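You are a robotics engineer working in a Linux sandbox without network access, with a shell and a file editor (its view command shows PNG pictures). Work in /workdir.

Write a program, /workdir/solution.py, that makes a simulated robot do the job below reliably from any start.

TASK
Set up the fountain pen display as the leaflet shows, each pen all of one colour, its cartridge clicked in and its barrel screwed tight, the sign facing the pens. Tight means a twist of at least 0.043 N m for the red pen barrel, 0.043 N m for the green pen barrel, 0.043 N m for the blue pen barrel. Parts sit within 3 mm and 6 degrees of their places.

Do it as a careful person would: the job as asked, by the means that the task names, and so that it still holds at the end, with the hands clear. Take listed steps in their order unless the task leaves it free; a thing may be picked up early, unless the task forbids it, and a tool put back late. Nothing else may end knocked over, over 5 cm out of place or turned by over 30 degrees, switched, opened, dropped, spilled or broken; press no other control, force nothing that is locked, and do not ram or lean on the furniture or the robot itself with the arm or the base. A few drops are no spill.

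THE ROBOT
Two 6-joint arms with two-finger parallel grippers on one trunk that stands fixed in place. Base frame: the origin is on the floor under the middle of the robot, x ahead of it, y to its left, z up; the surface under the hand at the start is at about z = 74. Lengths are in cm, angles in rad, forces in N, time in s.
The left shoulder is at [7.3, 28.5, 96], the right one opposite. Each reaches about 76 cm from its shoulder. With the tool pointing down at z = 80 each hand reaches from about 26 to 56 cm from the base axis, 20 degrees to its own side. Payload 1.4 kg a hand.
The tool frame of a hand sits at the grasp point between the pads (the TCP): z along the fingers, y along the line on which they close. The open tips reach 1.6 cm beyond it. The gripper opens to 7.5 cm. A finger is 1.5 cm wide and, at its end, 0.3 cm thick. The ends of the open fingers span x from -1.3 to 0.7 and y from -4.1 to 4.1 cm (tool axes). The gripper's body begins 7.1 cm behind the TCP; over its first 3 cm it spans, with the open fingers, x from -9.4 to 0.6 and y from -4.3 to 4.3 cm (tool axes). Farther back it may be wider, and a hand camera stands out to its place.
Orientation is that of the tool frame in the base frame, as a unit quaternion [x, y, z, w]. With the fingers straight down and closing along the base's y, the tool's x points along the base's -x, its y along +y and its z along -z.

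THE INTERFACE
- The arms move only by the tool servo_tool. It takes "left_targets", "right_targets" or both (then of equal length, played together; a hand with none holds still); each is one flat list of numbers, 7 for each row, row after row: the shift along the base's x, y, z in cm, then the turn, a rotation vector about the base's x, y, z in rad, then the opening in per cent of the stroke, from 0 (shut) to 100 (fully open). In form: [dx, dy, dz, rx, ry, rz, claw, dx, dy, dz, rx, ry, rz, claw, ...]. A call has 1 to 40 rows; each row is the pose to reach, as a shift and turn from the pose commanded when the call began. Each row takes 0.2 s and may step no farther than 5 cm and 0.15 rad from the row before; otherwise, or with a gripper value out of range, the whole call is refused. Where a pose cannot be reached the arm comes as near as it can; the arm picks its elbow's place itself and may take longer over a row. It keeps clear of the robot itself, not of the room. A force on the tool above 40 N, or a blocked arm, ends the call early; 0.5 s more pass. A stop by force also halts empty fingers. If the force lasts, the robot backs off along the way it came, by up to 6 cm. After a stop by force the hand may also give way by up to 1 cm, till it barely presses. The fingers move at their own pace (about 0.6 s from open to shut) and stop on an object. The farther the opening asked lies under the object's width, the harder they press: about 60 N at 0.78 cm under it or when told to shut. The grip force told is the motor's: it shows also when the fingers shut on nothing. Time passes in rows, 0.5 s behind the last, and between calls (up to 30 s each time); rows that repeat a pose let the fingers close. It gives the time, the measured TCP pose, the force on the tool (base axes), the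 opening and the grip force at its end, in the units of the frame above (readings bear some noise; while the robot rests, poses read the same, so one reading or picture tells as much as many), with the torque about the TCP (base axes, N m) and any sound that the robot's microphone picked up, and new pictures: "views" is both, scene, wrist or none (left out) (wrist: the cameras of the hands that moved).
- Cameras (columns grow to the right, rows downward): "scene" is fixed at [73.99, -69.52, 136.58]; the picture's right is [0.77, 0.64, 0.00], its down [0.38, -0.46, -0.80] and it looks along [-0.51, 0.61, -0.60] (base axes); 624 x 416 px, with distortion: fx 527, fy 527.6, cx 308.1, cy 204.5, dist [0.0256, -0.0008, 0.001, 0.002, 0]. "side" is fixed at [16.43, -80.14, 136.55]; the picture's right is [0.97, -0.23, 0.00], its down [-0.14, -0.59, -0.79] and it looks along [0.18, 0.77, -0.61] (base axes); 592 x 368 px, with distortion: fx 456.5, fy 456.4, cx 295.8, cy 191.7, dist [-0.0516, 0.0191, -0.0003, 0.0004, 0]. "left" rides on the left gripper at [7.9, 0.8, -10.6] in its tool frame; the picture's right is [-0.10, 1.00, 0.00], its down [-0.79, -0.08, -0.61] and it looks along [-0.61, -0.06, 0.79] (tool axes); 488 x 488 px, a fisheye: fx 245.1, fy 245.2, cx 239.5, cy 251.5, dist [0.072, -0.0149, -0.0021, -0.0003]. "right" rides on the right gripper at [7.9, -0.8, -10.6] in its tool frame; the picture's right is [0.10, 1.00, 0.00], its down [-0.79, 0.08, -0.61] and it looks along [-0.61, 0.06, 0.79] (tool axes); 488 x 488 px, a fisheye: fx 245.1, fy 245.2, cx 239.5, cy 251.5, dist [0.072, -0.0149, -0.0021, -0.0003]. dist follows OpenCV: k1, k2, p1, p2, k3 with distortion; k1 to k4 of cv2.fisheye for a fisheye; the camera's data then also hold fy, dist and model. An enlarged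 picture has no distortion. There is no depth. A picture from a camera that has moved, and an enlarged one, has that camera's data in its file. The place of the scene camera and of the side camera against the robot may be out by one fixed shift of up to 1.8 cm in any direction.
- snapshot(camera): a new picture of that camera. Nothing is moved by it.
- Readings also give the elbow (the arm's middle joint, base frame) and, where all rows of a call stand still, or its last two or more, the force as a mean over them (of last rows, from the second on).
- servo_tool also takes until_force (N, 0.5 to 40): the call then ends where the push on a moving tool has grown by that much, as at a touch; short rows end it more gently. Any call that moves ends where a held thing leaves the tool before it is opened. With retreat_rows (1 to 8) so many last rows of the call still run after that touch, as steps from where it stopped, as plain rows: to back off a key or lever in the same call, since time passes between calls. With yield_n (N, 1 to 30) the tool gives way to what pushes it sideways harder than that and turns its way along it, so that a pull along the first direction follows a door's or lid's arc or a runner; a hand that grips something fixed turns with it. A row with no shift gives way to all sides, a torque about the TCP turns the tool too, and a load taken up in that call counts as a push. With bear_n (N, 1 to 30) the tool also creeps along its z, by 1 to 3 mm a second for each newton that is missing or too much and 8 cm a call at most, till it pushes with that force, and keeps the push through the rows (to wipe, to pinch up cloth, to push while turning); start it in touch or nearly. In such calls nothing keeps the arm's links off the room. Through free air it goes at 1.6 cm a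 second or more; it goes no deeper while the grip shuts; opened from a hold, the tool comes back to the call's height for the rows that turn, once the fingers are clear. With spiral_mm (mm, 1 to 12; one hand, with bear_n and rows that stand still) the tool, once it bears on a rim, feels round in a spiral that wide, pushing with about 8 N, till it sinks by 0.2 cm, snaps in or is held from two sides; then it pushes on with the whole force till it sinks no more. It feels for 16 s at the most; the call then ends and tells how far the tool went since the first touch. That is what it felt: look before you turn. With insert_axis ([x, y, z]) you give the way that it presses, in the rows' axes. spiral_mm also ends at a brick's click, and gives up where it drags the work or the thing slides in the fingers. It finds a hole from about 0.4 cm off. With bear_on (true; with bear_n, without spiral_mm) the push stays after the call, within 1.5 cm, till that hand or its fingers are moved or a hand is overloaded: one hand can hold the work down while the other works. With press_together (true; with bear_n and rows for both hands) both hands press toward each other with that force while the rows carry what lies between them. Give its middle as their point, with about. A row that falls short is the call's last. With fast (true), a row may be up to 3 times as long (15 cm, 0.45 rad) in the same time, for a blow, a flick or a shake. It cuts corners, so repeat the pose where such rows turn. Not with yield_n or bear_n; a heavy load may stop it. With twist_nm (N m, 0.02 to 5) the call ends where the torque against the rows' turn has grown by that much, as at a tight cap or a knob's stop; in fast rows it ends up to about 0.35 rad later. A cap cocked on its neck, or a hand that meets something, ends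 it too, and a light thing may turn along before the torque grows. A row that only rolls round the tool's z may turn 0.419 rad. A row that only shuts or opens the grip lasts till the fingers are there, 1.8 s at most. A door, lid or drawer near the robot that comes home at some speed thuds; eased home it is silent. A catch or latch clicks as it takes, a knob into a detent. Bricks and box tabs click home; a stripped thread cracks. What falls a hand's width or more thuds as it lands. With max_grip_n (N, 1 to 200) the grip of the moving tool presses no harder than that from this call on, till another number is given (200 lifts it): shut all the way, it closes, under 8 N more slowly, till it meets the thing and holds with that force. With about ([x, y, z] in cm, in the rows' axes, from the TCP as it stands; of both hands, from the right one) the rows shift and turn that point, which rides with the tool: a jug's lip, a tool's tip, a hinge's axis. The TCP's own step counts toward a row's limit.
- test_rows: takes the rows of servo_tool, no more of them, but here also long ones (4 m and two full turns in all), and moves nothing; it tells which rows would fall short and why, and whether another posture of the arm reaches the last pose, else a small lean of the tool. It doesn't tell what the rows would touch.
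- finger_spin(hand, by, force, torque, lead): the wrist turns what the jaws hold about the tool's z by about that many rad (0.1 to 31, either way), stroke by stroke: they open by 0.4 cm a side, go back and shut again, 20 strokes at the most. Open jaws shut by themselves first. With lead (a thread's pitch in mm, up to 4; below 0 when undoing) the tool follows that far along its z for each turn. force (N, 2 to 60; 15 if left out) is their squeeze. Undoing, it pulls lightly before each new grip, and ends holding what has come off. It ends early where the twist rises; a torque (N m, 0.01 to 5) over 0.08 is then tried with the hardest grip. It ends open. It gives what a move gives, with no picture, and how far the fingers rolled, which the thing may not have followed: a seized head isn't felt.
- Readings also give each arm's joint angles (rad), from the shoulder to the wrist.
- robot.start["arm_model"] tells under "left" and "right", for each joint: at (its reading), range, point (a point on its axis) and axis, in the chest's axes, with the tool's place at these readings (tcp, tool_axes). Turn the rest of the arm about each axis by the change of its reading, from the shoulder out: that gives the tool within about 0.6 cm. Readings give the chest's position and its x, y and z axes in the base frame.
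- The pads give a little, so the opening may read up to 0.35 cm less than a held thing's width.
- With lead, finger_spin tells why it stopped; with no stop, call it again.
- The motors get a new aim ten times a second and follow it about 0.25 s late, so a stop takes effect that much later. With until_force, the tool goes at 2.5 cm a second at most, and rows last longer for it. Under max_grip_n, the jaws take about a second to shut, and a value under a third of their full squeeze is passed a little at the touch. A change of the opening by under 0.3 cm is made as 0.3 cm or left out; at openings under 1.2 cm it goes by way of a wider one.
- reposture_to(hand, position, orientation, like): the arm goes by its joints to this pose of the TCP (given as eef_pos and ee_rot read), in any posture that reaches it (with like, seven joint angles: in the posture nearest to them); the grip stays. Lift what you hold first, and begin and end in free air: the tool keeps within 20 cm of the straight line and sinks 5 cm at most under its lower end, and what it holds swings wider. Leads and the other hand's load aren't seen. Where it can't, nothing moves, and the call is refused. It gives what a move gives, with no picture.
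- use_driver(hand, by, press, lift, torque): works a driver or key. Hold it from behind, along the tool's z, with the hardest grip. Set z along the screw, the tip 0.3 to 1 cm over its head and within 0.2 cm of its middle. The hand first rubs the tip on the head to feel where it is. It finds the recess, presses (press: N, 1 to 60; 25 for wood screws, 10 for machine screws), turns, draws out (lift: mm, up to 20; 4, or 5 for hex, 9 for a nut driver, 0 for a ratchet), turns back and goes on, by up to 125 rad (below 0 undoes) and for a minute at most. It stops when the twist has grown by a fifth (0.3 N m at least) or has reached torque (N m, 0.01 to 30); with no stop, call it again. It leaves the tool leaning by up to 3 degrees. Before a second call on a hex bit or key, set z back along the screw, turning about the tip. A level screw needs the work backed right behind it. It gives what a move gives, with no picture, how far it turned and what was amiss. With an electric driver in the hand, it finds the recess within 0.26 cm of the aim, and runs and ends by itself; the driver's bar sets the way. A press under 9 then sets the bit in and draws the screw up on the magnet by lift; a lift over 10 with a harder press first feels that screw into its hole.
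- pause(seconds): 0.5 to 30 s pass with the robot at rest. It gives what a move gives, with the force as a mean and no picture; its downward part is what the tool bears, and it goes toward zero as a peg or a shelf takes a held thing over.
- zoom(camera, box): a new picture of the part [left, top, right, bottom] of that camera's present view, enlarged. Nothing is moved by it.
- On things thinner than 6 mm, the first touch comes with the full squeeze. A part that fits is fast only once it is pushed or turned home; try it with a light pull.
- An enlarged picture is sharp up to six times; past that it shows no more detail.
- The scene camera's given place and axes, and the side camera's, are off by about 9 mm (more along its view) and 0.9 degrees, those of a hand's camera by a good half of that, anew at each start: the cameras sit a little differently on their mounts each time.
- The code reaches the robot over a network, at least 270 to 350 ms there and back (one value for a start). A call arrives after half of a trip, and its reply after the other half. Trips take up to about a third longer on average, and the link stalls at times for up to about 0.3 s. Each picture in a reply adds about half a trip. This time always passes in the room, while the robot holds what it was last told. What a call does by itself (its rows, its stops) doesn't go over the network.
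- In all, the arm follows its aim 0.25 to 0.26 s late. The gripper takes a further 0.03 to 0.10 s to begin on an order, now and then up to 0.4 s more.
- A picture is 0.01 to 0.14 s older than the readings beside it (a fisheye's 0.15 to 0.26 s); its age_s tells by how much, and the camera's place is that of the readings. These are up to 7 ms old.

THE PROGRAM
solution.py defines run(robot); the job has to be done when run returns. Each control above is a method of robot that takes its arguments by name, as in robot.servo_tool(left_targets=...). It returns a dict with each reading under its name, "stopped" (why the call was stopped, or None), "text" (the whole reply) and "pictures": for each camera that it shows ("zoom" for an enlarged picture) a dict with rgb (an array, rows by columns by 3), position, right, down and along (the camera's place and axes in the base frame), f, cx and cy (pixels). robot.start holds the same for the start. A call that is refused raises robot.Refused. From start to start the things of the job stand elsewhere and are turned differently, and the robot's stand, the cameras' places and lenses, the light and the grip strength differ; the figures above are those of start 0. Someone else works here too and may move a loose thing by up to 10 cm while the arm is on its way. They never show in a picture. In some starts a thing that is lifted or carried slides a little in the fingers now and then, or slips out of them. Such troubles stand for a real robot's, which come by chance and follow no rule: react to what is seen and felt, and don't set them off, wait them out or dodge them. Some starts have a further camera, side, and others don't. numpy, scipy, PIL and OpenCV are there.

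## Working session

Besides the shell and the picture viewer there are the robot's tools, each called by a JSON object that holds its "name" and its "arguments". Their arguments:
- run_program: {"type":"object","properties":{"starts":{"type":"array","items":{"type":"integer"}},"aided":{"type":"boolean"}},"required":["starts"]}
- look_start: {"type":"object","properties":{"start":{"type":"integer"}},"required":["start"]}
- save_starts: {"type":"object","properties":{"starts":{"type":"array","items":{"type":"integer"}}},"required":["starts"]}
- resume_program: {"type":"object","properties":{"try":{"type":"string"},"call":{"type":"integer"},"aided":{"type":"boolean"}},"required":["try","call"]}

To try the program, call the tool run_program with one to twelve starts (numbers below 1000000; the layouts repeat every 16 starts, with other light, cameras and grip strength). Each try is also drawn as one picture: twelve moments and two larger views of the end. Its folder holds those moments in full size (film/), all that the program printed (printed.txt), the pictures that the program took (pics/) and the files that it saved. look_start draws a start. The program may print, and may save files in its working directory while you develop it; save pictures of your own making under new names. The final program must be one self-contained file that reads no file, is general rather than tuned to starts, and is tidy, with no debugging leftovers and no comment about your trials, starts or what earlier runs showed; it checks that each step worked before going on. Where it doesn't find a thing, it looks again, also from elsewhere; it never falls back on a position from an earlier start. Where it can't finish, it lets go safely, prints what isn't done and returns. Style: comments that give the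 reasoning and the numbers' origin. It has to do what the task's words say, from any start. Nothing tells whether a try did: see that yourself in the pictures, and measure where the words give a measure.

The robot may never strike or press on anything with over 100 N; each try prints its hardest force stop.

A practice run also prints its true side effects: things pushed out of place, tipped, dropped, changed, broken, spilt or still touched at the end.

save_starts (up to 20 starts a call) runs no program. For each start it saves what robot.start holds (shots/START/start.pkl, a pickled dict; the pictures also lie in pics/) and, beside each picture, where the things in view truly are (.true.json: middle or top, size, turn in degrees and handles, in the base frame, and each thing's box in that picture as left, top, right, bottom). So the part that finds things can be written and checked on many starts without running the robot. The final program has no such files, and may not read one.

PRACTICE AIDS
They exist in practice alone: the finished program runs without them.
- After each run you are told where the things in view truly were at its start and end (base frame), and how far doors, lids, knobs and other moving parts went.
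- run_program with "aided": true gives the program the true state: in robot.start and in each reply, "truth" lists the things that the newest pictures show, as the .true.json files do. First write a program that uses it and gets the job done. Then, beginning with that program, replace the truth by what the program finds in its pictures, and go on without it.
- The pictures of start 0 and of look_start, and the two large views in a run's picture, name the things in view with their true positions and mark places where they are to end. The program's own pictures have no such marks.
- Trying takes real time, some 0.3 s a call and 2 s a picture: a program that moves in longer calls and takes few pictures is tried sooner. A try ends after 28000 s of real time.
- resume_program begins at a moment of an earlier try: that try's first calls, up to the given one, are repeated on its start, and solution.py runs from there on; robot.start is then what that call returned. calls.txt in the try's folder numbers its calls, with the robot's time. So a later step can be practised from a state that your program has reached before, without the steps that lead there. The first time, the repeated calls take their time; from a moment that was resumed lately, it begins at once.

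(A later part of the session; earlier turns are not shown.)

{"name": "run_program", "arguments": {"starts": [207,199,208,209,210,212,214,217,219,220,221,222]}}

```text
start 207: the program ran to its end; ended at 1600 s after 779 calls; force stops 0; side effects: none; picture: runs/041_start207/film.png
truly, at the start (base frame, cm): wooden pen stand middle [42.6, -8.6, 76.0], turned 173.0 degrees; red nib unit middle [39.8, 32.5, 74.7], turned -63.0 degrees; green nib unit middle [42.4, 6.0, 74.7], turned 134.0 degrees; blue nib unit middle [36.1, 32.4, 74.7], turned -50.0 degrees; header sign middle [54.4, 20.9, 80.6], turned -87.0 degrees; square ink bottle middle [31.2, -38.1, 76.8], turned 146.0 degrees; red ink cartridge middle [48.4, -33.4, 76.9], turned -104.0 degrees; red pen barrel middle [55.4, -29.8, 80.2], turned -104.0 degrees; green ink cartridge middle [50.8, -23.3, 76.9], turned -104.0 degrees; green pen barrel middle [56.7, -24.8, 80.2], turned -104.0 degrees; blue ink cartridge middle [49.6, -28.4, 76.9], turned -104.0 degrees; blue pen barrel middle [54.2, -34.9, 80.2], turned -104.0 degrees; nib holder middle [50.7, 20.7, 75.9], turned -87.0 degrees; barrel holder middle [52.5, -29.1, 75.8], turned -104.0 degrees
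truly, at the end (base frame, cm): wooden pen stand middle [42.6, -8.6, 76.0], turned 173.0 degrees; red nib unit middle [52.0, -7.7, 77.8], turned -132.0 degrees; green nib unit middle [46.2, -7.0, 77.8], turned -131.0 degrees; blue nib unit middle [40.5, -6.3, 77.8], turned -11.0 degrees; header sign middle [45.6, -12.5, 80.6], turned 173.0 degrees; square ink bottle middle [34.1, -6.4, 79.6], turned 83.0 degrees; red pen barrel middle [52.0, -7.7, 84.0], turned -42.0 degrees; green pen barrel middle [46.2, -7.0, 84.0], turned -41.0 degrees; blue pen barrel middle [40.5, -6.3, 84.0], turned 32.0 degrees
Trouble: the green nib unit is not where it was.
Trouble: the blue nib unit is not where it was.
The display is set up.
nib holder at [50.5 20.1] -89
calls 779 pics 380 t 1598 cpu 100

start 199: the program ran to its end; ended at 2009 s after 998 calls; force stops 0; side effects: none; picture: runs/041_start199/film.png
truly, at the start (base frame, cm): wooden pen stand middle [56.1, 2.4, 76.0], turned -171.0 degrees; red nib unit middle [49.5, 30.7, 74.7], turned 94.0 degrees; green nib unit middle [49.7, -8.9, 74.7], turned -176.0 degrees; blue nib unit middle [54.2, 31.9, 74.7], turned 140.0 degrees; header sign middle [65.3, 24.0, 80.6], turned -83.0 degrees; square ink bottle middle [42.6, -19.7, 76.8], turned -27.0 degrees; red ink cartridge middle [49.0, -38.5, 76.9], turned -90.0 degrees; red pen barrel middle [55.0, -33.2, 80.2], turned -90.0 degrees; green ink cartridge middle [49.0, -28.1, 76.9], turned -90.0 degrees; green pen barrel middle [55.0, -28.0, 80.2], turned -90.0 degrees; blue ink cartridge middle [49.0, -33.3, 76.9], turned -90.0 degrees; blue pen barrel middle [55.0, -38.4, 80.2], turned -90.0 degrees; barrel holder middle [52.0, -33.2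, 75.8], turned -90.0 degrees; nib holder middle [61.7, 23.5, 75.9], turned -83.0 degrees
truly, at the end (base frame, cm): wooden pen stand middle [56.1, 2.4, 76.0], turned -171.0 degrees; red nib unit middle [64.9, 5.8, 77.8], turned -55.0 degrees; green nib unit middle [59.2, 4.9, 77.8], turned -56.0 degrees; blue nib unit middle [53.5, 4.1, 77.8], turned -55.0 degrees; header sign middle [60.1, -0.6, 80.5], turned -171.0 degrees; square ink bottle middle [47.3, 2.3, 79.6], turned -82.0 degrees; red ink cartridge middle [64.9, 5.8, 81.7], turned -10.0 degrees; red pen barrel middle [64.9, 5.8, 84.0], turned -39.0 degrees; green ink cartridge middle [59.2, 4.9, 81.7], turned 18.0 degrees; green pen barrel middle [59.2, 4.9, 84.0], turned 18.0 degrees; blue ink cartridge middle [53.5, 4.1, 81.7], turned 6.0 degrees; blue pen barrel middle [53.5, 4.1, 84.0], turned 34.0 degrees
Trouble: the left arm did not get there: stopped in row 1 (right hand): the held thing left the tool; the commanded pose is now the measured one.
Trouble: the right arm did not get there: stopped in row 2 (right hand): the arm was blocked; the commanded pose is now the measured one.
The display is set up.
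nib holder at [61.8 23.3] -82
calls 998 pics 460 t 2007 cpu 101

start 208: the program ran to its end; ended at 1860 s after 916 calls; force stops 0; side effects: none; picture: runs/041_start208/film.png
truly, at the start (base frame, cm): wooden pen stand middle [44.3, -6.9, 76.0], turned 69.0 degrees; red nib unit middle [27.9, 26.2, 74.7], turned 131.0 degrees; green nib unit middle [21.9, -2.6, 74.7], turned -111.0 degrees; blue nib unit middle [50.8, 26.6, 74.7], turned -18.0 degrees; header sign middle [43.5, 25.0, 80.6], turned -101.0 degrees; square ink bottle middle [30.3, -7.1, 76.8], turned -156.0 degrees; red ink cartridge middle [29.9, -40.4, 76.9], turned -88.0 degrees; red pen barrel middle [35.7, -35.0, 80.2], turned -88.0 degrees; green ink cartridge middle [29.6, -30.0, 76.9], turned -88.0 degrees; green pen barrel middle [35.6, -29.8, 80.2], turned -88.0 degrees; blue ink cartridge middle [29.7, -35.2, 76.9], turned -88.0 degrees; blue pen barrel middle [35.9, -40.2, 80.2], turned -88.0 degrees; barrel holder middle [32.7, -35.1, 75.8], turned -88.0 degrees; nib holder middle [39.9, 25.7, 75.9], turned -101.0 degrees; fountain pen leaflet middle [68.9, -10.6, 87.3], turned -87.0 degrees
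truly, at the end (base frame, cm): wooden pen stand middle [44.3, -6.9, 76.0], turned 69.0 degrees; red nib unit middle [42.8, -16.2, 77.8], turned -55.0 degrees; green nib unit middle [44.9, -10.8, 77.8], turned 4.0 degrees; blue nib unit middle [47.0, -5.4, 77.8], turned -176.0 degrees; header sign middle [39.8, -8.9, 80.5], turned 69.0 degrees; square ink bottle middle [48.6, 0.9, 79.6], turned -112.0 degrees; red ink cartridge middle [42.8, -16.2, 81.7], turned 64.0 degrees; red pen barrel middle [42.8, -16.2, 84.0], turned 18.0 degrees; green ink cartridge middle [44.9, -10.8, 81.7], turned 2.0 degrees; green pen barrel middle [44.9, -10.8, 84.0], turned 2.0 degrees; blue pen barrel middle [47.0, -5.4, 84.0], turned 31.0 degrees; barrel holder middle [32.6, -35.1, 75.8], turned -88.0 degrees; nib holder middle [39.9, 25.7, 75.9], turned -101.0 degrees
Trouble: the red nib unit is not where it was.
Trouble: the right hand does not get to where it aims.
afresh None
The display is set up.
nib holder at [39.6 25.9] -101
calls 916 pics 463 t 1858 cpu 103

start 209: the program ran to its end; ended at 1758 s after 803 calls; force stops 1, the hardest at 40 N; side effects: none; picture: runs/041_start209/film.png
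truly, at the start (base frame, cm): wooden pen stand middle [48.4, -2.3, 76.0], turned -171.0 degrees; red nib unit middle [51.0, 33.9, 74.7], turned -141.0 degrees; green nib unit middle [41.9, 18.3, 74.7], turned -32.0 degrees; blue nib unit middle [63.5, 15.2, 74.7], turned -118.0 degrees; header sign middle [55.9, 19.5, 80.6], turned -86.0 degrees; square ink bottle middle [64.3, -37.7, 76.8], turned -3.0 degrees; red ink cartridge middle [42.2, -32.0, 76.9], turned -119.0 degrees; red pen barrel middle [49.9, -30.4, 80.2], turned -119.0 degrees; green ink cartridge middle [47.2, -22.9, 76.9], turned -119.0 degrees; green pen barrel middle [52.4, -25.8, 80.2], turned -119.0 degrees; blue ink cartridge middle [44.7, -27.5, 76.9], turned -119.0 degrees; blue pen barrel middle [47.4, -34.9, 80.2], turned -119.0 degrees; barrel holder middle [47.3, -28.9, 75.8], turned -119.0 degrees; nib holder middle [52.3, 19.3, 75.9], turned -86.0 degrees
truly, at the end (base frame, cm): wooden pen stand middle [48.4, -2.3, 76.0], turned -171.0 degrees; red nib unit middle [57.2, 1.1, 77.8], turned -54.0 degrees; green nib unit middle [51.4, 0.2, 77.8], turned -55.0 degrees; blue nib unit middle [45.7, -0.7, 77.8], turned -115.0 degrees; header sign middle [52.4, -5.5, 80.5], turned -171.0 degrees; square ink bottle middle [39.5, -2.5, 79.6], turned 10.0 degrees; red ink cartridge middle [57.2, 1.1, 81.7], turned 19.0 degrees; red pen barrel middle [57.2, 1.1, 84.0], turned -72.0 degrees; green ink cartridge middle [51.4, 0.2, 81.7], turned -11.0 degrees; green pen barrel middle [51.4, 0.2, 84.0], turned -11.0 degrees; blue ink cartridge middle [45.7, -0.7, 81.7], turned -56.0 degrees; blue pen barrel middle [45.7, -0.7, 84.0], turned 18.0 degrees
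no side
Trouble: the left arm did not get there: stopped in row 2 (left hand): the force on the tool passed its limit at 40 N (the readings are from after the stop); the commanded pose is now the measured one.
Trouble: the red cartridge does not go into its place.
Trouble: the sign does not sit right.
The display is set up.
nib holder at [52. 19.] -86
calls 803 pics 331 t 1756 cpu 80

start 210: the program ran to its end; ended at 1708 s after 881 calls; force stops 0; side effects: none; picture: runs/041_start210/film.png
truly, at the start (base frame, cm): wooden pen stand middle [58.4, 11.3, 76.0], turned 96.0 degrees; red nib unit middle [39.8, 36.9, 74.7], turned -75.0 degrees; green nib unit middle [55.5, 46.2, 74.7], turned 168.0 degrees; blue nib unit middle [41.8, 48.8, 74.7], turned 130.0 degrees; header sign middle [52.4, 40.4, 80.6], turned -85.0 degrees; square ink bottle middle [59.9, -16.3, 76.8], turned 174.0 degrees; red ink cartridge middle [41.8, -18.8, 76.9], turned -101.0 degrees; red pen barrel middle [48.6, -14.8, 80.2], turned -101.0 degrees; green ink cartridge middle [43.7, -8.6, 76.9], turned -101.0 degrees; green pen barrel middle [49.6, -9.7, 80.2], turned -101.0 degrees; blue ink cartridge middle [42.7, -13.7, 76.9], turned -101.0 degrees; blue pen barrel middle [47.7, -20.0, 80.2], turned -101.0 degrees; nib holder middle [48.7, 40.0, 75.9], turned -85.0 degrees; barrel holder middle [45.7, -14.3, 75.8], turned -101.0 degrees
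truly, at the end (base frame, cm): wooden pen stand middle [58.4, 11.3, 76.0], turned 96.0 degrees; red nib unit middle [61.3, 2.3, 77.8], turned -148.0 degrees; green nib unit middle [60.7, 8.1, 77.8], turned -28.0 degrees; blue nib unit middle [60.1, 13.9, 77.8], turned -28.0 degrees; header sign middle [55.3, 7.5, 80.6], turned 96.0 degrees; square ink bottle middle [58.7, 20.2, 79.6], turned -174.0 degrees; red ink cartridge middle [61.3, 2.3, 81.7], turned -60.0 degrees; red pen barrel middle [61.3, 2.3, 84.0], turned -110.0 degrees; green ink cartridge middle [60.7, 8.1, 81.7], turned -45.0 degrees; green pen barrel middle [60.7, 8.1, 84.0], turned -61.0 degrees; blue ink cartridge middle [60.1, 13.9, 81.7], turned -44.0 degrees; blue pen barrel middle [60.1, 13.9, 84.0], turned -59.0 degrees; nib holder middle [49.0, 37.3, 75.9], turned -85.0 degrees
afresh None
The display is set up.
nib holder at [48.9 37.6] -85
calls 881 pics 406 t 1706 cpu 89

start 212: the program ran to its end; ended at 1709 s after 765 calls; force stops 0; side effects: none; picture: runs/041_start212/film.png
truly, at the start (base frame, cm): wooden pen stand middle [53.5, -2.1, 76.0], turned 103.0 degrees; red nib unit middle [46.0, 15.9, 74.7], turned 162.0 degrees; green nib unit middle [40.2, -1.4, 74.7], turned 71.0 degrees; blue nib unit middle [59.0, 22.6, 74.7], turned 149.0 degrees; header sign middle [45.4, 27.5, 80.6], turned -93.0 degrees; square ink bottle middle [59.1, -20.0, 76.8], turned -41.0 degrees; red ink cartridge middle [41.4, -31.2, 76.9], turned -97.0 degrees; red pen barrel middle [48.0, -26.8, 80.2], turned -97.0 degrees; green ink cartridge middle [42.7, -20.9, 76.9], turned -97.0 degrees; green pen barrel middle [48.7, -21.6, 80.2], turned -97.0 degrees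; blue ink cartridge middle [42.1, -26.0, 76.9], turned -97.0 degrees; blue pen barrel middle [47.4, -32.0, 80.2], turned -97.0 degrees; barrel holder middle [45.0, -26.4, 75.8], turned -97.0 degrees; nib holder middle [41.7, 27.7, 75.9], turned -93.0 degrees
truly, at the end (base frame, cm): wooden pen stand middle [53.5, -2.1, 76.0], turned 103.0 degrees; red nib unit middle [57.5, -10.6, 77.8], turned -141.0 degrees; green nib unit middle [56.2, -5.0, 77.8], turned -80.0 degrees; blue nib unit middle [54.9, 0.7, 77.8], turned 100.0 degrees; header sign middle [50.8, -6.2, 80.5], turned 103.0 degrees; square ink bottle middle [52.6, 6.8, 79.6], turned -77.0 degrees; red ink cartridge middle [57.5, -10.6, 81.7], turned -20.0 degrees; red pen barrel middle [57.5, -10.6, 84.0], turned -8.0 degrees; green ink cartridge middle [56.2, -5.0, 81.7], turned 12.0 degrees; green pen barrel middle [56.2, -5.0, 84.0], turned -2.0 degrees; blue ink cartridge middle [54.9, 0.7, 81.7], turned -7.0 degrees; blue pen barrel middle [54.9, 0.7, 84.0], turned -35.0 degrees; nib holder middle [41.7, 27.7, 75.9], turned -93.0 degrees
no side
Trouble: the blue barrel rests on the cartridge.
afresh None
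The display is set up.
nib holder at [41.5 27.4] -93
calls 765 pics 313 t 1708 cpu 80

start 214: the program ran to its end; ended at 2081 s after 1061 calls; force stops 0; side effects: none; picture: runs/041_start214/film.png
truly, at the start (base frame, cm): wooden pen stand middle [54.3, -4.4, 76.0], turned 101.0 degrees; red nib unit middle [44.1, 15.7, 74.7], turned -155.0 degrees; green nib unit middle [48.0, 33.8, 74.7], turned 88.0 degrees; blue nib unit middle [54.3, 20.1, 74.7], turned -165.0 degrees; header sign middle [65.0, 21.9, 80.6], turned -72.0 degrees; square ink bottle middle [40.3, -17.0, 76.8], turned -165.0 degrees; red ink cartridge middle [43.1, -37.9, 76.9], turned -100.0 degrees; red pen barrel middle [49.8, -33.7, 80.2], turned -100.0 degrees; green ink cartridge middle [44.8, -27.6, 76.9], turned -100.0 degrees; green pen barrel middle [50.7, -28.6, 80.2], turned -100.0 degrees; blue ink cartridge middle [43.9, -32.7, 76.9], turned -100.0 degrees; blue pen barrel middle [49.0, -38.9, 80.2], turned -100.0 degrees; barrel holder middle [46.9, -33.2, 75.8], turned -100.0 degrees; nib holder middle [61.5, 20.8, 75.9], turned -72.0 degrees
truly, at the end (base frame, cm): wooden pen stand middle [54.3, -4.4, 76.0], turned 101.0 degrees; red nib unit middle [58.1, -13.0, 77.8], turned 38.0 degrees; green nib unit middle [56.9, -7.3, 77.8], turned 38.0 degrees; blue nib unit middle [55.7, -1.7, 77.8], turned -83.0 degrees; header sign middle [51.4, -8.5, 80.5], turned 101.0 degrees; square ink bottle middle [53.7, 4.5, 79.6], turned -169.0 degrees; red ink cartridge middle [58.1, -13.0, 81.7], turned -22.0 degrees; red pen barrel middle [58.1, -13.0, 84.0], turned 8.0 degrees; green pen barrel middle [56.9, -7.3, 84.0], turned 33.0 degrees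; blue pen barrel middle [55.7, -1.7, 84.0], turned -69.0 degrees; barrel holder middle [46.8, -33.2, 75.8], turned -100.0 degrees
Trouble: seen from near, the blue nib unit needs another grip.
Trouble: the blue nib unit does not go into its place.
Trouble: no place to put the blue nib unit down.
Trouble: the green barrel rests on the cartridge.
Trouble: no hand can get at the bottle.
The display is set up.
nib holder at [64.5 21.9] -71
calls 1061 pics 534 t 2079 cpu 126

start 217: the program ran to its end; ended at 1527 s after 702 calls; force stops 0; side effects: none; picture: runs/041_start217/film.png
truly, at the start (base frame, cm): wooden pen stand middle [45.4, -8.0, 76.0], turned -27.0 degrees; red nib unit middle [26.3, -5.6, 74.7], turned 48.0 degrees; green nib unit middle [62.3, 27.2, 74.7], turned 99.0 degrees; blue nib unit middle [35.5, 20.0, 74.7], turned 8.0 degrees; header sign middle [55.0, 24.3, 80.6], turned -91.0 degrees; square ink bottle middle [32.1, -25.8, 76.8], turned -20.0 degrees; red ink cartridge middle [44.2, -39.2, 76.9], turned -106.0 degrees; red pen barrel middle [51.4, -35.8, 80.2], turned -106.0 degrees; green ink cartridge middle [47.0, -29.2, 76.9], turned -106.0 degrees; green pen barrel middle [52.8, -30.8, 80.2], turned -106.0 degrees; blue ink cartridge middle [45.6, -34.2, 76.9], turned -106.0 degrees; blue pen barrel middle [50.0, -40.8, 80.2], turned -106.0 degrees; barrel holder middle [48.5, -35.0, 75.8], turned -106.0 degrees; nib holder middle [51.3, 24.4, 75.9], turned -91.0 degrees
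truly, at the end (base frame, cm): wooden pen stand middle [45.4, -8.0, 76.0], turned -27.0 degrees; red nib unit middle [36.3, -5.6, 77.8], turned -91.0 degrees; green nib unit middle [41.4, -8.3, 77.8], turned 90.0 degrees; blue nib unit middle [46.6, -10.9, 77.8], turned -150.0 degrees; header sign middle [44.0, -3.4, 80.6], turned -27.0 degrees; square ink bottle middle [52.7, -13.1, 79.6], turned -117.0 degrees; red pen barrel middle [36.3, -5.6, 84.0], turned 29.0 degrees; green pen barrel middle [41.4, -8.3, 84.0], turned 31.0 degrees; blue pen barrel middle [46.6, -10.9, 84.0], turned 30.0 degrees
no side
Trouble: the green nib unit is not where it was.
The display is set up.
nib holder at [50.4 24.5] -91
calls 702 pics 294 t 1525 cpu 74

start 219: the program ran to its end; ended at 1733 s after 845 calls; force stops 0; side effects: none; picture: runs/041_start219/film.png
truly, at the start (base frame, cm): wooden pen stand middle [42.3, -8.8, 76.0], turned -105.0 degrees; red nib unit middle [63.2, 4.0, 74.7], turned -133.0 degrees; green nib unit middle [61.8, 20.2, 74.7], turned -68.0 degrees; blue nib unit middle [41.3, 26.5, 74.7], turned 172.0 degrees; header sign middle [54.2, 16.5, 80.6], turned -90.0 degrees; square ink bottle middle [40.2, -32.1, 76.8], turned -153.0 degrees; red ink cartridge middle [48.5, -40.7, 76.9], turned -111.0 degrees; red pen barrel middle [55.9, -37.9, 80.2], turned -111.0 degrees; green ink cartridge middle [52.2, -30.9, 76.9], turned -111.0 degrees; green pen barrel middle [57.8, -33.1, 80.2], turned -111.0 degrees; blue ink cartridge middle [50.3, -35.8, 76.9], turned -111.0 degrees; blue pen barrel middle [54.1, -42.8, 80.2], turned -111.0 degrees; nib holder middle [50.5, 16.5, 75.9], turned -90.0 degrees; barrel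 holder middle [53.1, -36.9, 75.8], turned -111.0 degrees
truly, at the end (base frame, cm): wooden pen stand middle [42.3, -8.8, 76.0], turned -105.0 degrees; red nib unit middle [42.8, 0.6, 77.8], turned 131.0 degrees; green nib unit middle [41.3, -5.0, 77.8], turned 131.0 degrees; blue nib unit middle [39.7, -10.5, 77.8], turned -169.0 degrees; header sign middle [46.7, -6.4, 80.5], turned -105.0 degrees; square ink bottle middle [38.9, -17.0, 79.6], turned -106.0 degrees; red ink cartridge middle [42.8, 0.6, 81.7], turned -50.0 degrees; red pen barrel middle [42.8, 0.6, 84.0], turned -21.0 degrees; green ink cartridge middle [41.3, -5.0, 81.7], turned -66.0 degrees; green pen barrel middle [41.3, -5.0, 84.0], turned -57.0 degrees; blue ink cartridge middle [39.7, -10.5, 81.7], turned -66.0 degrees; blue pen barrel middle [39.7, -10.5, 84.0], turned -20.0 degrees
Trouble: the right hand shut to 0.00 cm on the red nib unit.
Trouble: the right arm cannot reach along its way.
The display is set up.
nib holder at [49.9 17. ] -90
calls 845 pics 396 t 1731 cpu 90

start 220: the program ran to its end; ended at 1706 s after 763 calls; force stops 0; side effects: none; picture: runs/041_start220/film.png
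truly, at the start (base frame, cm): wooden pen stand middle [47.3, -7.5, 76.0], turned -83.0 degrees; red nib unit middle [64.7, -4.9, 74.7], turned -121.0 degrees; green nib unit middle [52.9, 17.9, 74.7], turned -3.0 degrees; blue nib unit middle [51.8, 35.3, 74.7], turned 30.0 degrees; header sign middle [48.0, 16.4, 80.6], turned -106.0 degrees; square ink bottle middle [59.0, -13.8, 76.8], turned -165.0 degrees; red ink cartridge middle [56.3, -40.8, 76.9], turned -79.0 degrees; red pen barrel middle [61.2, -34.6, 80.2], turned -79.0 degrees; green ink cartridge middle [54.3, -30.6, 76.9], turned -79.0 degrees; green pen barrel middle [60.2, -29.5, 80.2], turned -79.0 degrees; blue ink cartridge middle [55.3, -35.7, 76.9], turned -79.0 degrees; blue pen barrel middle [62.2, -39.7, 80.2], turned -79.0 degrees; nib holder middle [44.4, 17.4, 75.9], turned -106.0 degrees; barrel holder middle [58.3, -35.1, 75.8], turned -79.0 degrees
truly, at the end (base frame, cm): wooden pen stand middle [47.3, -7.5, 76.0], turned -83.0 degrees; red nib unit middle [44.1, 1.3, 77.8], turned 33.0 degrees; green nib unit middle [44.8, -4.4, 77.8], turned -27.0 degrees; blue nib unit middle [45.6, -10.2, 77.8], turned 92.0 degrees; header sign middle [50.4, -3.7, 80.5], turned -83.0 degrees; square ink bottle middle [47.2, -16.5, 79.6], turned -83.0 degrees; red ink cartridge middle [44.1, 1.3, 81.7], turned -54.0 degrees; red pen barrel middle [44.1, 1.3, 84.0], turned -54.0 degrees; green ink cartridge middle [44.8, -4.4, 81.7], turned -57.0 degrees; green pen barrel middle [44.8, -4.4, 84.0], turned 6.0 degrees; blue ink cartridge middle [45.6, -10.2, 81.7], turned -73.0 degrees; blue pen barrel middle [45.6, -10.2, 84.0], turned -27.0 degrees
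no side
Trouble: the red nib unit is not where it was.
Trouble: the right hand shut to 0.00 cm on the red nib unit.
The display is set up.
nib holder at [40.3 18.9] -105
calls 763 pics 305 t 1704 cpu 84

start 221: the program ran to its end; ended at 2093 s after 1068 calls; force stops 0; side effects: none; picture: runs/041_start221/film.png
truly, at the start (base frame, cm): wooden pen stand middle [57.6, -3.5, 76.0], turned 93.0 degrees; red nib unit middle [45.4, 29.7, 74.7], turned -173.0 degrees; green nib unit middle [59.8, 13.3, 74.7], turned -65.0 degrees; blue nib unit middle [31.7, 27.1, 74.7], turned 165.0 degrees; header sign middle [44.9, 22.3, 80.6], turned -69.0 degrees; square ink bottle middle [40.7, -8.6, 76.8], turned 96.0 degrees; red ink cartridge middle [49.8, -35.3, 76.9], turned -55.0 degrees; red pen barrel middle [51.7, -27.6, 80.2], turned -55.0 degrees; green ink cartridge middle [43.8, -26.8, 76.9], turned -55.0 degrees; green pen barrel middle [48.7, -23.4, 80.2], turned -55.0 degrees; blue ink cartridge middle [46.8, -31.1, 76.9], turned -55.0 degrees; blue pen barrel middle [54.7, -31.9, 80.2], turned -55.0 degrees; nib holder middle [41.4, 21.0, 75.9], turned -69.0 degrees; barrel holder middle [49.2, -29.3, 75.8], turned -55.0 degrees
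truly, at the end (base frame, cm): wooden pen stand middle [57.6, -3.5, 76.0], turned 93.0 degrees; red nib unit middle [60.1, -12.5, 77.8], turned 28.0 degrees; green nib unit middle [59.8, -6.8, 77.8], turned -91.0 degrees; blue nib unit middle [59.5, -1.0, 77.8], turned -151.0 degrees; header sign middle [54.2, -7.1, 80.5], turned 93.0 degrees; square ink bottle middle [58.5, 5.4, 79.6], turned 93.0 degrees; red ink cartridge middle [60.1, -12.5, 81.7], turned -20.0 degrees; red pen barrel middle [60.1, -12.5, 84.0], turned 11.0 degrees; green ink cartridge middle [59.8, -6.8, 81.7], turned -2.0 degrees; green pen barrel middle [59.8, -6.8, 84.0], turned 13.0 degrees; blue ink cartridge middle [59.5, -1.0, 81.7], turned 3.0 degrees; blue pen barrel middle [59.5, -1.0, 84.0], turned -58.0 degrees
Trouble: the right hand shut to 1.42 cm on the blue nib unit.
Trouble: the blue nib unit does not go into its place.
Trouble: no place to put the blue nib unit down.
afresh None
The display is set up.
nib holder at [41.8 21. ] -69
calls 1068 pics 522 t 2091 cpu 112

start 222: the program ran to its end; ended at 1469 s after 665 calls; force stops 0; side effects: none; picture: runs/041_start222/film.png
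truly, at the start (base frame, cm): wooden pen stand middle [38.3, -12.2, 76.0], turned 78.0 degrees; red nib unit middle [41.8, 21.0, 74.7], turned -169.0 degrees; green nib unit middle [62.1, 30.9, 74.7], turned -138.0 degrees; blue nib unit middle [64.6, 25.8, 74.7], turned 24.0 degrees; header sign middle [57.6, 20.6, 80.6], turned -112.0 degrees; square ink bottle middle [63.4, -27.0, 76.8], turned 41.0 degrees; red ink cartridge middle [47.7, -45.1, 76.9], turned -99.0 degrees; red pen barrel middle [54.4, -40.9, 80.2], turned -99.0 degrees; green ink cartridge middle [49.4, -34.8, 76.9], turned -99.0 degrees; green pen barrel middle [55.3, -35.8, 80.2], turned -99.0 degrees; blue ink cartridge middle [48.5, -40.0, 76.9], turned -99.0 degrees; blue pen barrel middle [53.6, -46.1, 80.2], turned -99.0 degrees; barrel holder middle [51.5, -40.4, 75.8], turned -99.0 degrees; nib holder middle [54.2, 22.0, 75.9], turned -112.0 degrees
truly, at the end (base frame, cm): wooden pen stand middle [38.3, -12.2, 76.0], turned 78.0 degrees; red nib unit middle [38.4, -21.6, 77.8], turned -105.0 degrees; green nib unit middle [39.6, -15.9, 77.8], turned -105.0 degrees; blue nib unit middle [40.8, -10.2, 77.8], turned 74.0 degrees; header sign middle [34.1, -14.7, 80.5], turned 78.0 degrees; square ink bottle middle [41.3, -3.8, 79.6], turned -12.0 degrees; red pen barrel middle [38.4, -21.6, 84.0], turned -18.0 degrees; green ink cartridge middle [39.6, -15.9, 81.7], turned -74.0 degrees; green pen barrel middle [39.6, -15.9, 84.0], turned -46.0 degrees; blue pen barrel middle [40.8, -10.2, 84.0], turned -2.0 degrees
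no side
The display is set up.
nib holder at [54.  19.3] -114
calls 665 pics 266 t 1467 cpu 72
```

```bash
cd /workdir; n=$(grep -n "force on the tool" runs/041_start209/log.txt | head -1 | cut -d: -f1); dev/F 041_start209 $((n-30)) $((n+12)); echo; grep -n "shove\|= nib holder\|TROUBLE\|CHECKPOINT" runs/041_start220/log.txt | sed 's/  */ /g' | cut -c1-150
```

```text
 40 84 CHECKPOINT 0 40
 40 84 > persist red nib unit
 40 84 > install red nib unit
 40 84 > fetch red nib unit
 40 84 > pick left red nib unit grip(tilt -65 w 1.26 span 1.26 c 0.4) 2.76
 40 84 > reach_for left red nib unit grip(tilt -65 w 1.26 span 1.26 c 0.4) 2.76
 41 100 left 19 rows at [50.1 34.7 81.3] miss mm [-2.4 3.3 0.8]
 42 100 left sees nib holder 1.00/21 d [-0.3 0.6 0.3] r [-0 -0.1 0]
 42 100 left sees red nib unit 0.62/133 d [-2 -1.1 -1.9] r [0.3 0.2 3.7]
 42 100 > close_in left [0 0 1.6] 0.25
 43 104 left 9 rows at [50.5 34.3 77.8] miss mm [1.2 -1.4 0.1]
 44 104 left MISSES nib holder 0.50/18
 44 104 left roll 8.8
 44 104 left sees red nib unit 0.75/133 d [3 0.5 0.2] r [-2.1 0.4 0.1]
 45 107 left 7 rows at [50.5 34.4 77.8] miss mm [0.6 0.7 0.3]
 46 107 left MISSES nib holder 0.74/19
 46 107 left roll -1.1
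 46 107 left sees red nib unit 0.78/133 d [-0.1 -0.1 -0.3] r [-0.1 -0.1 0.1]
 47 110 left 7 rows at [50.4 34.5 75.7] miss mm [0.6 1.5 3.9]
 47 110 > shut_on left red nib unit grip(tilt -65 w 1.26 span 1.26 c 0.4)
 48 111 !! servo_tool stopped in row 2 (left hand): the force on the tool passed its limit at 40 N (the readings are from after the stop); t
 48 111 STOCK left
 48 111 TROUBLE the left arm did not get there: stopped in row 2 (left hand): the force on the tool passed its limit at 40 N (the readings a
 48 111 > recover red nib unit 1
 48 111 > free_hands red nib unit
 48 111 > back_off left
 50 114 left grip (2.38,) -> gap 2.38 force 0.1
 52 118 left 11 rows at [50.3 34.5 80.2] miss mm [-3.4 -0.4 -6]
 53 124 left 19 rows at [11.5 48.7 98.2] miss mm [-0 1.7 2]
 54 125 ANCHOR left False [0.6 1.9 1.9] [1 -6 -5 -4 2 3]
 54 125 > track stand
 55 125 scene sees stand 1.00/318 d [0 0 0] r [-0 -0 0]
 55 125 > track nib holder

79: 41 80 = nib holder [44.5 17.89 77.8 ] yaw -106.1 lean 0.0 None
95: 41 80 CHECKPOINT 0 41
103: 44 100 TROUBLE the red nib unit is not where it was
142: 64 135 TROUBLE the right hand shut to 0.00 cm on the red nib unit
320: 155 316 CHECKPOINT 1 155
416: 206 420 CHECKPOINT 2 206
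420: 206 420 > shove left nib holder arr [-0.96 0.27 -0. ]
536: 271 567 CHECKPOINT 3 271
692: 331 659 CHECKPOINT 4 331
778: 366 709 CHECKPOINT 5 366
857: 401 759 CHECKPOINT 6 401
1052: 495 1020 CHECKPOINT 7 495
1250: 595 1296 CHECKPOINT 8 595
1436: 682 1544 CHECKPOINT 9 682
1522: 714 1603 CHECKPOINT 10 714
1583: 746 1667 CHECKPOINT 11 746
1616: 763 1704 = nib holder [40.26 18.94 77.8 ] yaw -105.1 lean 0.0 None
```

```bash
cd /workdir && for s in 214 221; do n=$(grep -n "TROUBLE no place" runs/041_start$s/log.txt | head -1 | cut -d: -f1); echo "== $s $n"; dev/F 041_start$s $((n-14)) $((n+14)) | grep -v " sees "; done; grep -h "no place to put" runs/03*/printed.txt runs/04*/printed.txt | sort | uniq -c
```

```text
== 214 318
 146 302 scene MISSES blue nib unit 0.24/24
 147 302 side roll 3.5
 147 302 side MISSES blue nib unit 0.97/33
 147 302 height 2.67 [0.01 -0.12 3.91]
 147 302 TROUBLE the blue nib unit does not go into its place
 147 302 > recover blue nib unit 2
 147 302 > free_hands None
 147 302 > back_off right
 150 309 right 10 rows at [54.9 -2.8 87] miss mm [-2.4 -2 -8.3]
 150 309 > lay_down right
 150 309 TROUBLE no place to put the blue nib unit down
 150 309 > recover blue nib unit 3
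 150 309 > free_hands blue nib unit
 150 309 > back_off right
 153 313 right 10 rows at [53.3 -4.7 90.9] miss mm [-0.9 -0.6 -5.5]
 153 313 > track stand
 154 313 > track nib holder
 155 313 scene MISSES nib holder 0.73/51
 156 313 > track barrel holder
 157 313 > start_afresh
 158 322 right 28 rows at [11.8 -48.6 98.3] miss mm [3.2 -1 3.4]
 158 322 > take_bearings
== 221 353
 161 320 scene roll 1.0
 162 320 side roll -0.7
 162 320 height 2.12 [0.01 0.03 3.36]
 162 320 TROUBLE the blue nib unit does not go into its place
 162 320 > recover blue nib unit 2
 162 320 > free_hands None
 162 320 > back_off right
 165 327 right 10 rows at [59.8 -1.6 86.2] miss mm [-1.1 -1.2 -9.5]
 165 327 > lay_down right
 165 327 TROUBLE no place to put the blue nib unit down
 165 327 > recover blue nib unit 3
 165 327 > free_hands blue nib unit
 165 327 > back_off right
 168 332 right 10 rows at [59.5 -1.8 90.4] miss mm [-2.6 -1.5 -9.3]
 168 332 > track stand
 169 332 > track nib holder
 170 332 > track barrel holder
 171 332 > start_afresh
 172 341 right 32 rows at [11.6 -48.7 98.4] miss mm [1 -1.8 3.7]
 172 341 > take_bearings
 173 341 > recognise scene <sol.View object at 0x7f4567ae59f0> stand
      2 Trouble: no place to put the blue nib unit down.
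```

```bash
cd /workdir && dev/F 041_start220 416 450; echo ...; dev/F 041_start220 96 150 | grep -v "sees"
```

```text
 206 420 CHECKPOINT 2 206
 206 420 > persist green nib unit
 206 420 > install green nib unit
 206 420 > fetch green nib unit
 206 420 > shove left nib holder arr [-0.96 0.27 -0]
 207 433 right 26 rows at [11.6 -48.5 98] miss mm [0.6 -0.1 -0]
 208 440 left 28 rows at [51.9 16.3 83.9] miss mm [1.1 2.9 3.8]
 209 440 left sees nib holder 1.00/137 d [-0.2 0.1 0.4] r [0.1 0 -0]
 210 443 left 13 rows at [51.9 15.7 77.8] miss mm [1.2 -2.6 2.7]
 211 445 left 4 rows at [50.8 16.2 76.9] miss mm [-1 0.1 -5.5]
 212 447 left 4 rows at [50.8 16.2 77] miss mm [7.8 -2.7 -4.8]
 213 448 left 4 rows at [50.6 16.3 77.3] miss mm [7 -1.9 -1.4]
 214 450 left 4 rows at [50.4 16.4 77.4] miss mm [6.8 -1.5 -1.1]
 215 452 left 4 rows at [50.2 16.5 77.4] miss mm [6.3 -1.2 -0.8]
 216 453 left 4 rows at [49.3 16.7 77.4] miss mm [0.2 0 -0.6]
 217 455 left 4 rows at [48.9 16.8 77.5] miss mm [4.5 -1.5 -0.2]
 218 456 left 4 rows at [48.1 17 77.4] miss mm [0.2 -0.1 -0.4]
 219 458 left 4 rows at [47.8 17.1 77.5] miss mm [3 -0.7 -0.1]
 220 460 left 4 rows at [46.5 17.5 77.5] miss mm [-10.2 2.8 -0.2]
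 221 462 left 4 rows at [47.6 17.1 77.4] miss mm [-2.8 -0.1 -1]
 222 465 left 13 rows at [47.6 17.1 82.7] miss mm [-2.8 0.2 -7.5]
 223 471 left 25 rows at [11.8 48.6 98.2] miss mm [2.9 1 2.1]
 223 471 > track nib holder
 224 471 > pick left green nib unit grip(tilt -90 w 1.26 span 1.26 c 0.0) 2.76
 224 471 > reach_for left green nib unit grip(tilt -90 w 1.26 span 1.26 c 0.0) 2.76
 225 481 left 24 rows at [52.4 18.6 81.4] miss mm [-1.8 1.6 1.2]
 226 481 left roll 2.3
 226 481 left sees green nib unit 0.89/129 d [-0.9 0.8 0.1] r [0.2 -0.8 0.4]
 226 481 > close_in left [0 0 1.6] 0.25
 227 484 left 9 rows at [52.6 18.4 78] miss mm [0.7 0.4 1.6]
 228 484 left sees green nib unit 0.89/129 d [0.9 1.2 -0.3] r [0.1 0 0.1]
 229 487 left 7 rows at [52.6 18.4 75.7] miss mm [1 0.8 4.2]
...
 41 80 > persist red nib unit
 41 80 > install red nib unit
 41 80 > fetch red nib unit
 41 80 > pick right red nib unit grip(tilt -65 w 1.26 span 1.26 c 2.4) 2.76
 41 80 > reach_for right red nib unit grip(tilt -65 w 1.26 span 1.26 c 2.4) 2.76
 42 100 right 35 rows at [64.2 -5.4 81.8] miss mm [-1.4 -7.1 1]
 43 100 right MISSES red nib unit 0.06/133
 44 100 TROUBLE the red nib unit is not where it was
 44 100 > recover red nib unit 1
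 44 100 > free_hands red nib unit
 44 100 > back_off right
 47 106 right 10 rows at [61.2 -5.7 85.5] miss mm [-2.7 3.3 -4.7]
 47 106 > track stand
 48 106 > track nib holder
 49 106 > track barrel holder
 50 106 > go_and_see right [64.26 -4.05 74.73]
 51 111 right 12 rows at [62.6 -4.8 89.5] miss mm [0.6 -2.8 -5.1]
 52 111 right roll 21.3
 52 111 > install red nib unit
 52 111 > fetch red nib unit
 52 111 > pick right red nib unit grip(tilt -65 w 1.26 span 1.26 c 2.4) 2.76
 52 111 > reach_for right red nib unit grip(tilt -65 w 1.26 span 1.26 c 2.4) 2.76
 53 118 right 12 rows at [64.4 -4.6 82.9] miss mm [1.7 -0.9 9.4]
 54 118 right roll 1.4
 54 118 > close_in right [0 0 1.6] 0.25
 55 121 right 9 rows at [64.7 -5.2 78.9] miss mm [1.1 1.6 4.8]
 56 121 right roll 0.2
 57 124 right 7 rows at [64.5 -5.6 78.2] miss mm [-0.9 -2 -2.7]
 58 124 right roll 0.1
 59 127 right 8 rows at [64.6 -5.3 79] miss mm [0.7 0.4 5.1]
 60 127 right roll 0.2
 61 130 right 7 rows at [64.5 -5.2 78.3] miss mm [-0.2 0.5 -1.3]
 62 130 right roll 0.2
 63 133 right 7 rows at [64.4 -5 76.3] miss mm [-1.1 2.2 6.8]
 63 133 > shut_on right red nib unit grip(tilt -65 w 1.26 span 1.26 c 2.4)
 64 135 right grip (0, 45) -> gap 0.00 force 14.9
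 64 135 TROUBLE the right hand shut to 0.00 cm on the red nib unit
 64 135 > recover red nib unit 2
 64 135 > free_hands None
 64 135 > back_off right
 66 138 right grip (1.2,) -> gap 1.20 force 0.0
 68 141 right 10 rows at [64.8 -4.7 80.5] miss mm [-1.8 -0.3 -8.6]
 68 141 > track stand
 69 141 scene MISSES stand 0.66/148
```

```bash
cd /workdir && dev/F 041_start214 215 317 | cut -c1-120; 
```

```text
 107 237 right roll -0.7
 107 237 right sees blue nib unit 0.83/119 d [0.2 0.2 0] r [0 -0 0]
 108 241 right 9 rows at [46.1 9.9 82.4] miss mm [-0.2 -1.2 -1.3]
 109 241 right MISSES stand 0.68/34
 109 241 right roll -0.8
 109 241 right sees blue nib unit 0.83/119 d [0.2 0.3 -0] r [0 -0 0]
 110 244 right 9 rows at [46.1 10 82.7] miss mm [-0.3 0.4 1.4]
 111 244 right MISSES stand 0.48/33
 111 244 right roll -0.6
 111 244 right sees blue nib unit 0.88/119 d [0.2 0.2 0] r [0 -0 0]
 111 244 > shut_on right blue nib unit grip(tilt 30 w 1.11 span 1.11 c 0.2)
 112 247 right grip (0, 45) -> gap 0.98 force 43.0
 112 247 > let_go left 1.00
 113 248 left grip (2.3200000000000003,) -> gap 2.32 force 0.0
 114 251 left 11 rows at [50.3 14.4 84.4] miss mm [-0.1 -0.8 -2.5]
 115 251 right MISSES stand 0.68/34
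 115 251 right sees blue nib unit 0.97/93 d [0.1 1.9 1] r [-0.7 -0.7 0.6]
 115 251 > set_in right blue nib unit
 116 258 left 24 rows at [11.6 48.6 98] miss mm [1.3 0.7 -0.2]
 117 264 right 22 rows at [55.2 -2.5 86.4] miss mm [-0.3 -0.8 -7.4]
 118 264 right sees nib holder 1.00/95 d [0.9 0.4 -0.6] r [0 0.1 0.2]
 118 264 right sees blue nib unit 0.99/93 d [0.1 0.1 0.3] r [-0.2 -0.1 0.3]
 119 264 right sees blue nib unit 0.95/86 d [-0 -0 0] r [-0 -0 0]
 120 264 scene sees stand 1.00/119 d [-0 0 0] r [0 -0 0]
 120 264 scene MISSES blue nib unit 0.10/72
 121 264 side sees stand 1.00/199 d [0.1 0.1 0.2] r [-0 0 -0]
 121 264 side roll -9.5
 121 264 side sees blue nib unit 0.78/58 d [0.2 0.1 0.2] r [0.9 -0.1 0.2]
 121 264 > land right blue nib unit
 121 264 > close_in right [0 0 1.5] 0.12
 122 270 right 7 rows at [55.2 -2.5 85.7] miss mm [0.4 -0.1 5.3]
 123 270 right sees blue nib unit 0.94/85 d [0 -0.3 0.1] r [-0.3 0.2 0]
 124 270 scene MISSES blue nib unit 0.13/74
 125 270 side sees stand 1.00/192 d [0 0 0.1] r [-0 0 -0]
 125 270 side roll -4.3
 125 270 side sees blue nib unit 0.72/61 d [0 0 0] r [0 -0 0.3]
 126 274 right 7 rows at [55.3 -2.6 85.6] miss mm [0.6 -0.4 3.2]
 127 274 right sees blue nib unit 0.92/91 d [-0 -0 0] r [-0.1 0 0.1]
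 128 274 scene MISSES blue nib unit 0.07/70
 129 274 side sees stand 1.00/186 d [0 0 0] r [-0 0 -0]
 129 274 side roll -10.4
 129 274 side sees blue nib unit 0.69/61 d [0.5 0.2 1.1] r [-0.3 0.1 0.3]
 129 274 > close_in right [0 0 1.3] 0.08
 130 278 right 6 rows at [55.3 -2.6 83.6] miss mm [0 0.8 2]
 131 278 right sees blue nib unit 0.91/94 d [-0.7 0.9 -0.5] r [0.1 -0 1.1]
 132 281 right 7 rows at [55.3 -2.5 83.3] miss mm [0.8 0.9 0.7]
 133 281 right sees blue nib unit 0.94/94 d [0 0 -0.1] r [0 0 0.9]
 134 284 right 7 rows at [55.2 -2.6 82.9] miss mm [-1 -0.2 -3.6]
 135 284 right sees blue nib unit 1.00/82 d [-0 -0 -0.1] r [0 0 0.7]
 136 287 right 7 rows at [55.2 -2.5 83.2] miss mm [-0.4 0.8 -1]
 137 287 right sees blue nib unit 0.96/94 d [-0 0 -0.1] r [-0 0 0.6]
 138 290 right 7 rows at [55.4 -2.6 82.9] miss mm [1.6 -0.5 2.2]
 138 290 > settle right blue nib unit
 138 290 > probe right blue nib unit
 139 292 right 4 rows at [55.4 -2.7 82.8] miss mm [-0.4 -0.4 -0.8]
 140 292 right sees stand 1.00/179 d [-0.1 0.1 -0.1] r [0 0 0]
 140 292 right sees blue nib unit 0.89/78 d [-0.1 -0.2 -0.1] r [0.1 0.1 0.1]
 141 292 scene sees stand 1.00/102 d [-0 0 0] r [-0 -0 0]
 141 292 scene MISSES blue nib unit 0.29/32
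 142 292 side roll -3.1
 142 292 side sees blue nib unit 0.61/47 d [0.3 0.1 0.1] r [-0.1 -0.1 0.2]
 142 292 height -0.04 [0.24 -0.05 1.2]
 142 292 > stir
 143 300 right 30 rows at [55.1 -2.6 82.8] miss mm [0.3 -0.7 -0.5]
 143 300 > probe right blue nib unit
 144 302 right 4 rows at [55.1 -2.7 82.8] miss mm [-0 -0.3 -0.2]
 145 302 right sees blue nib unit 0.90/81 d [-0 -0.2 -0.2] r [0.1 0.2 0.2]
 146 302 scene sees stand 1.00/100 d [-0 0 0] r [0 -0 0]
 146 302 scene MISSES blue nib unit 0.24/24
 147 302 side roll 3.5
 147 302 side MISSES blue nib unit 0.97/33
 147 302 height 2.67 [0.01 -0.12 3.91]
 147 302 TROUBLE the blue nib unit does not go into its place
 147 302 > recover blue nib unit 2
 147 302 > free_hands None
 147 302 > back_off right
 150 309 right 10 rows at [54.9 -2.8 87] miss mm [-2.4 -2 -8.3]
 150 309 > lay_down right
```

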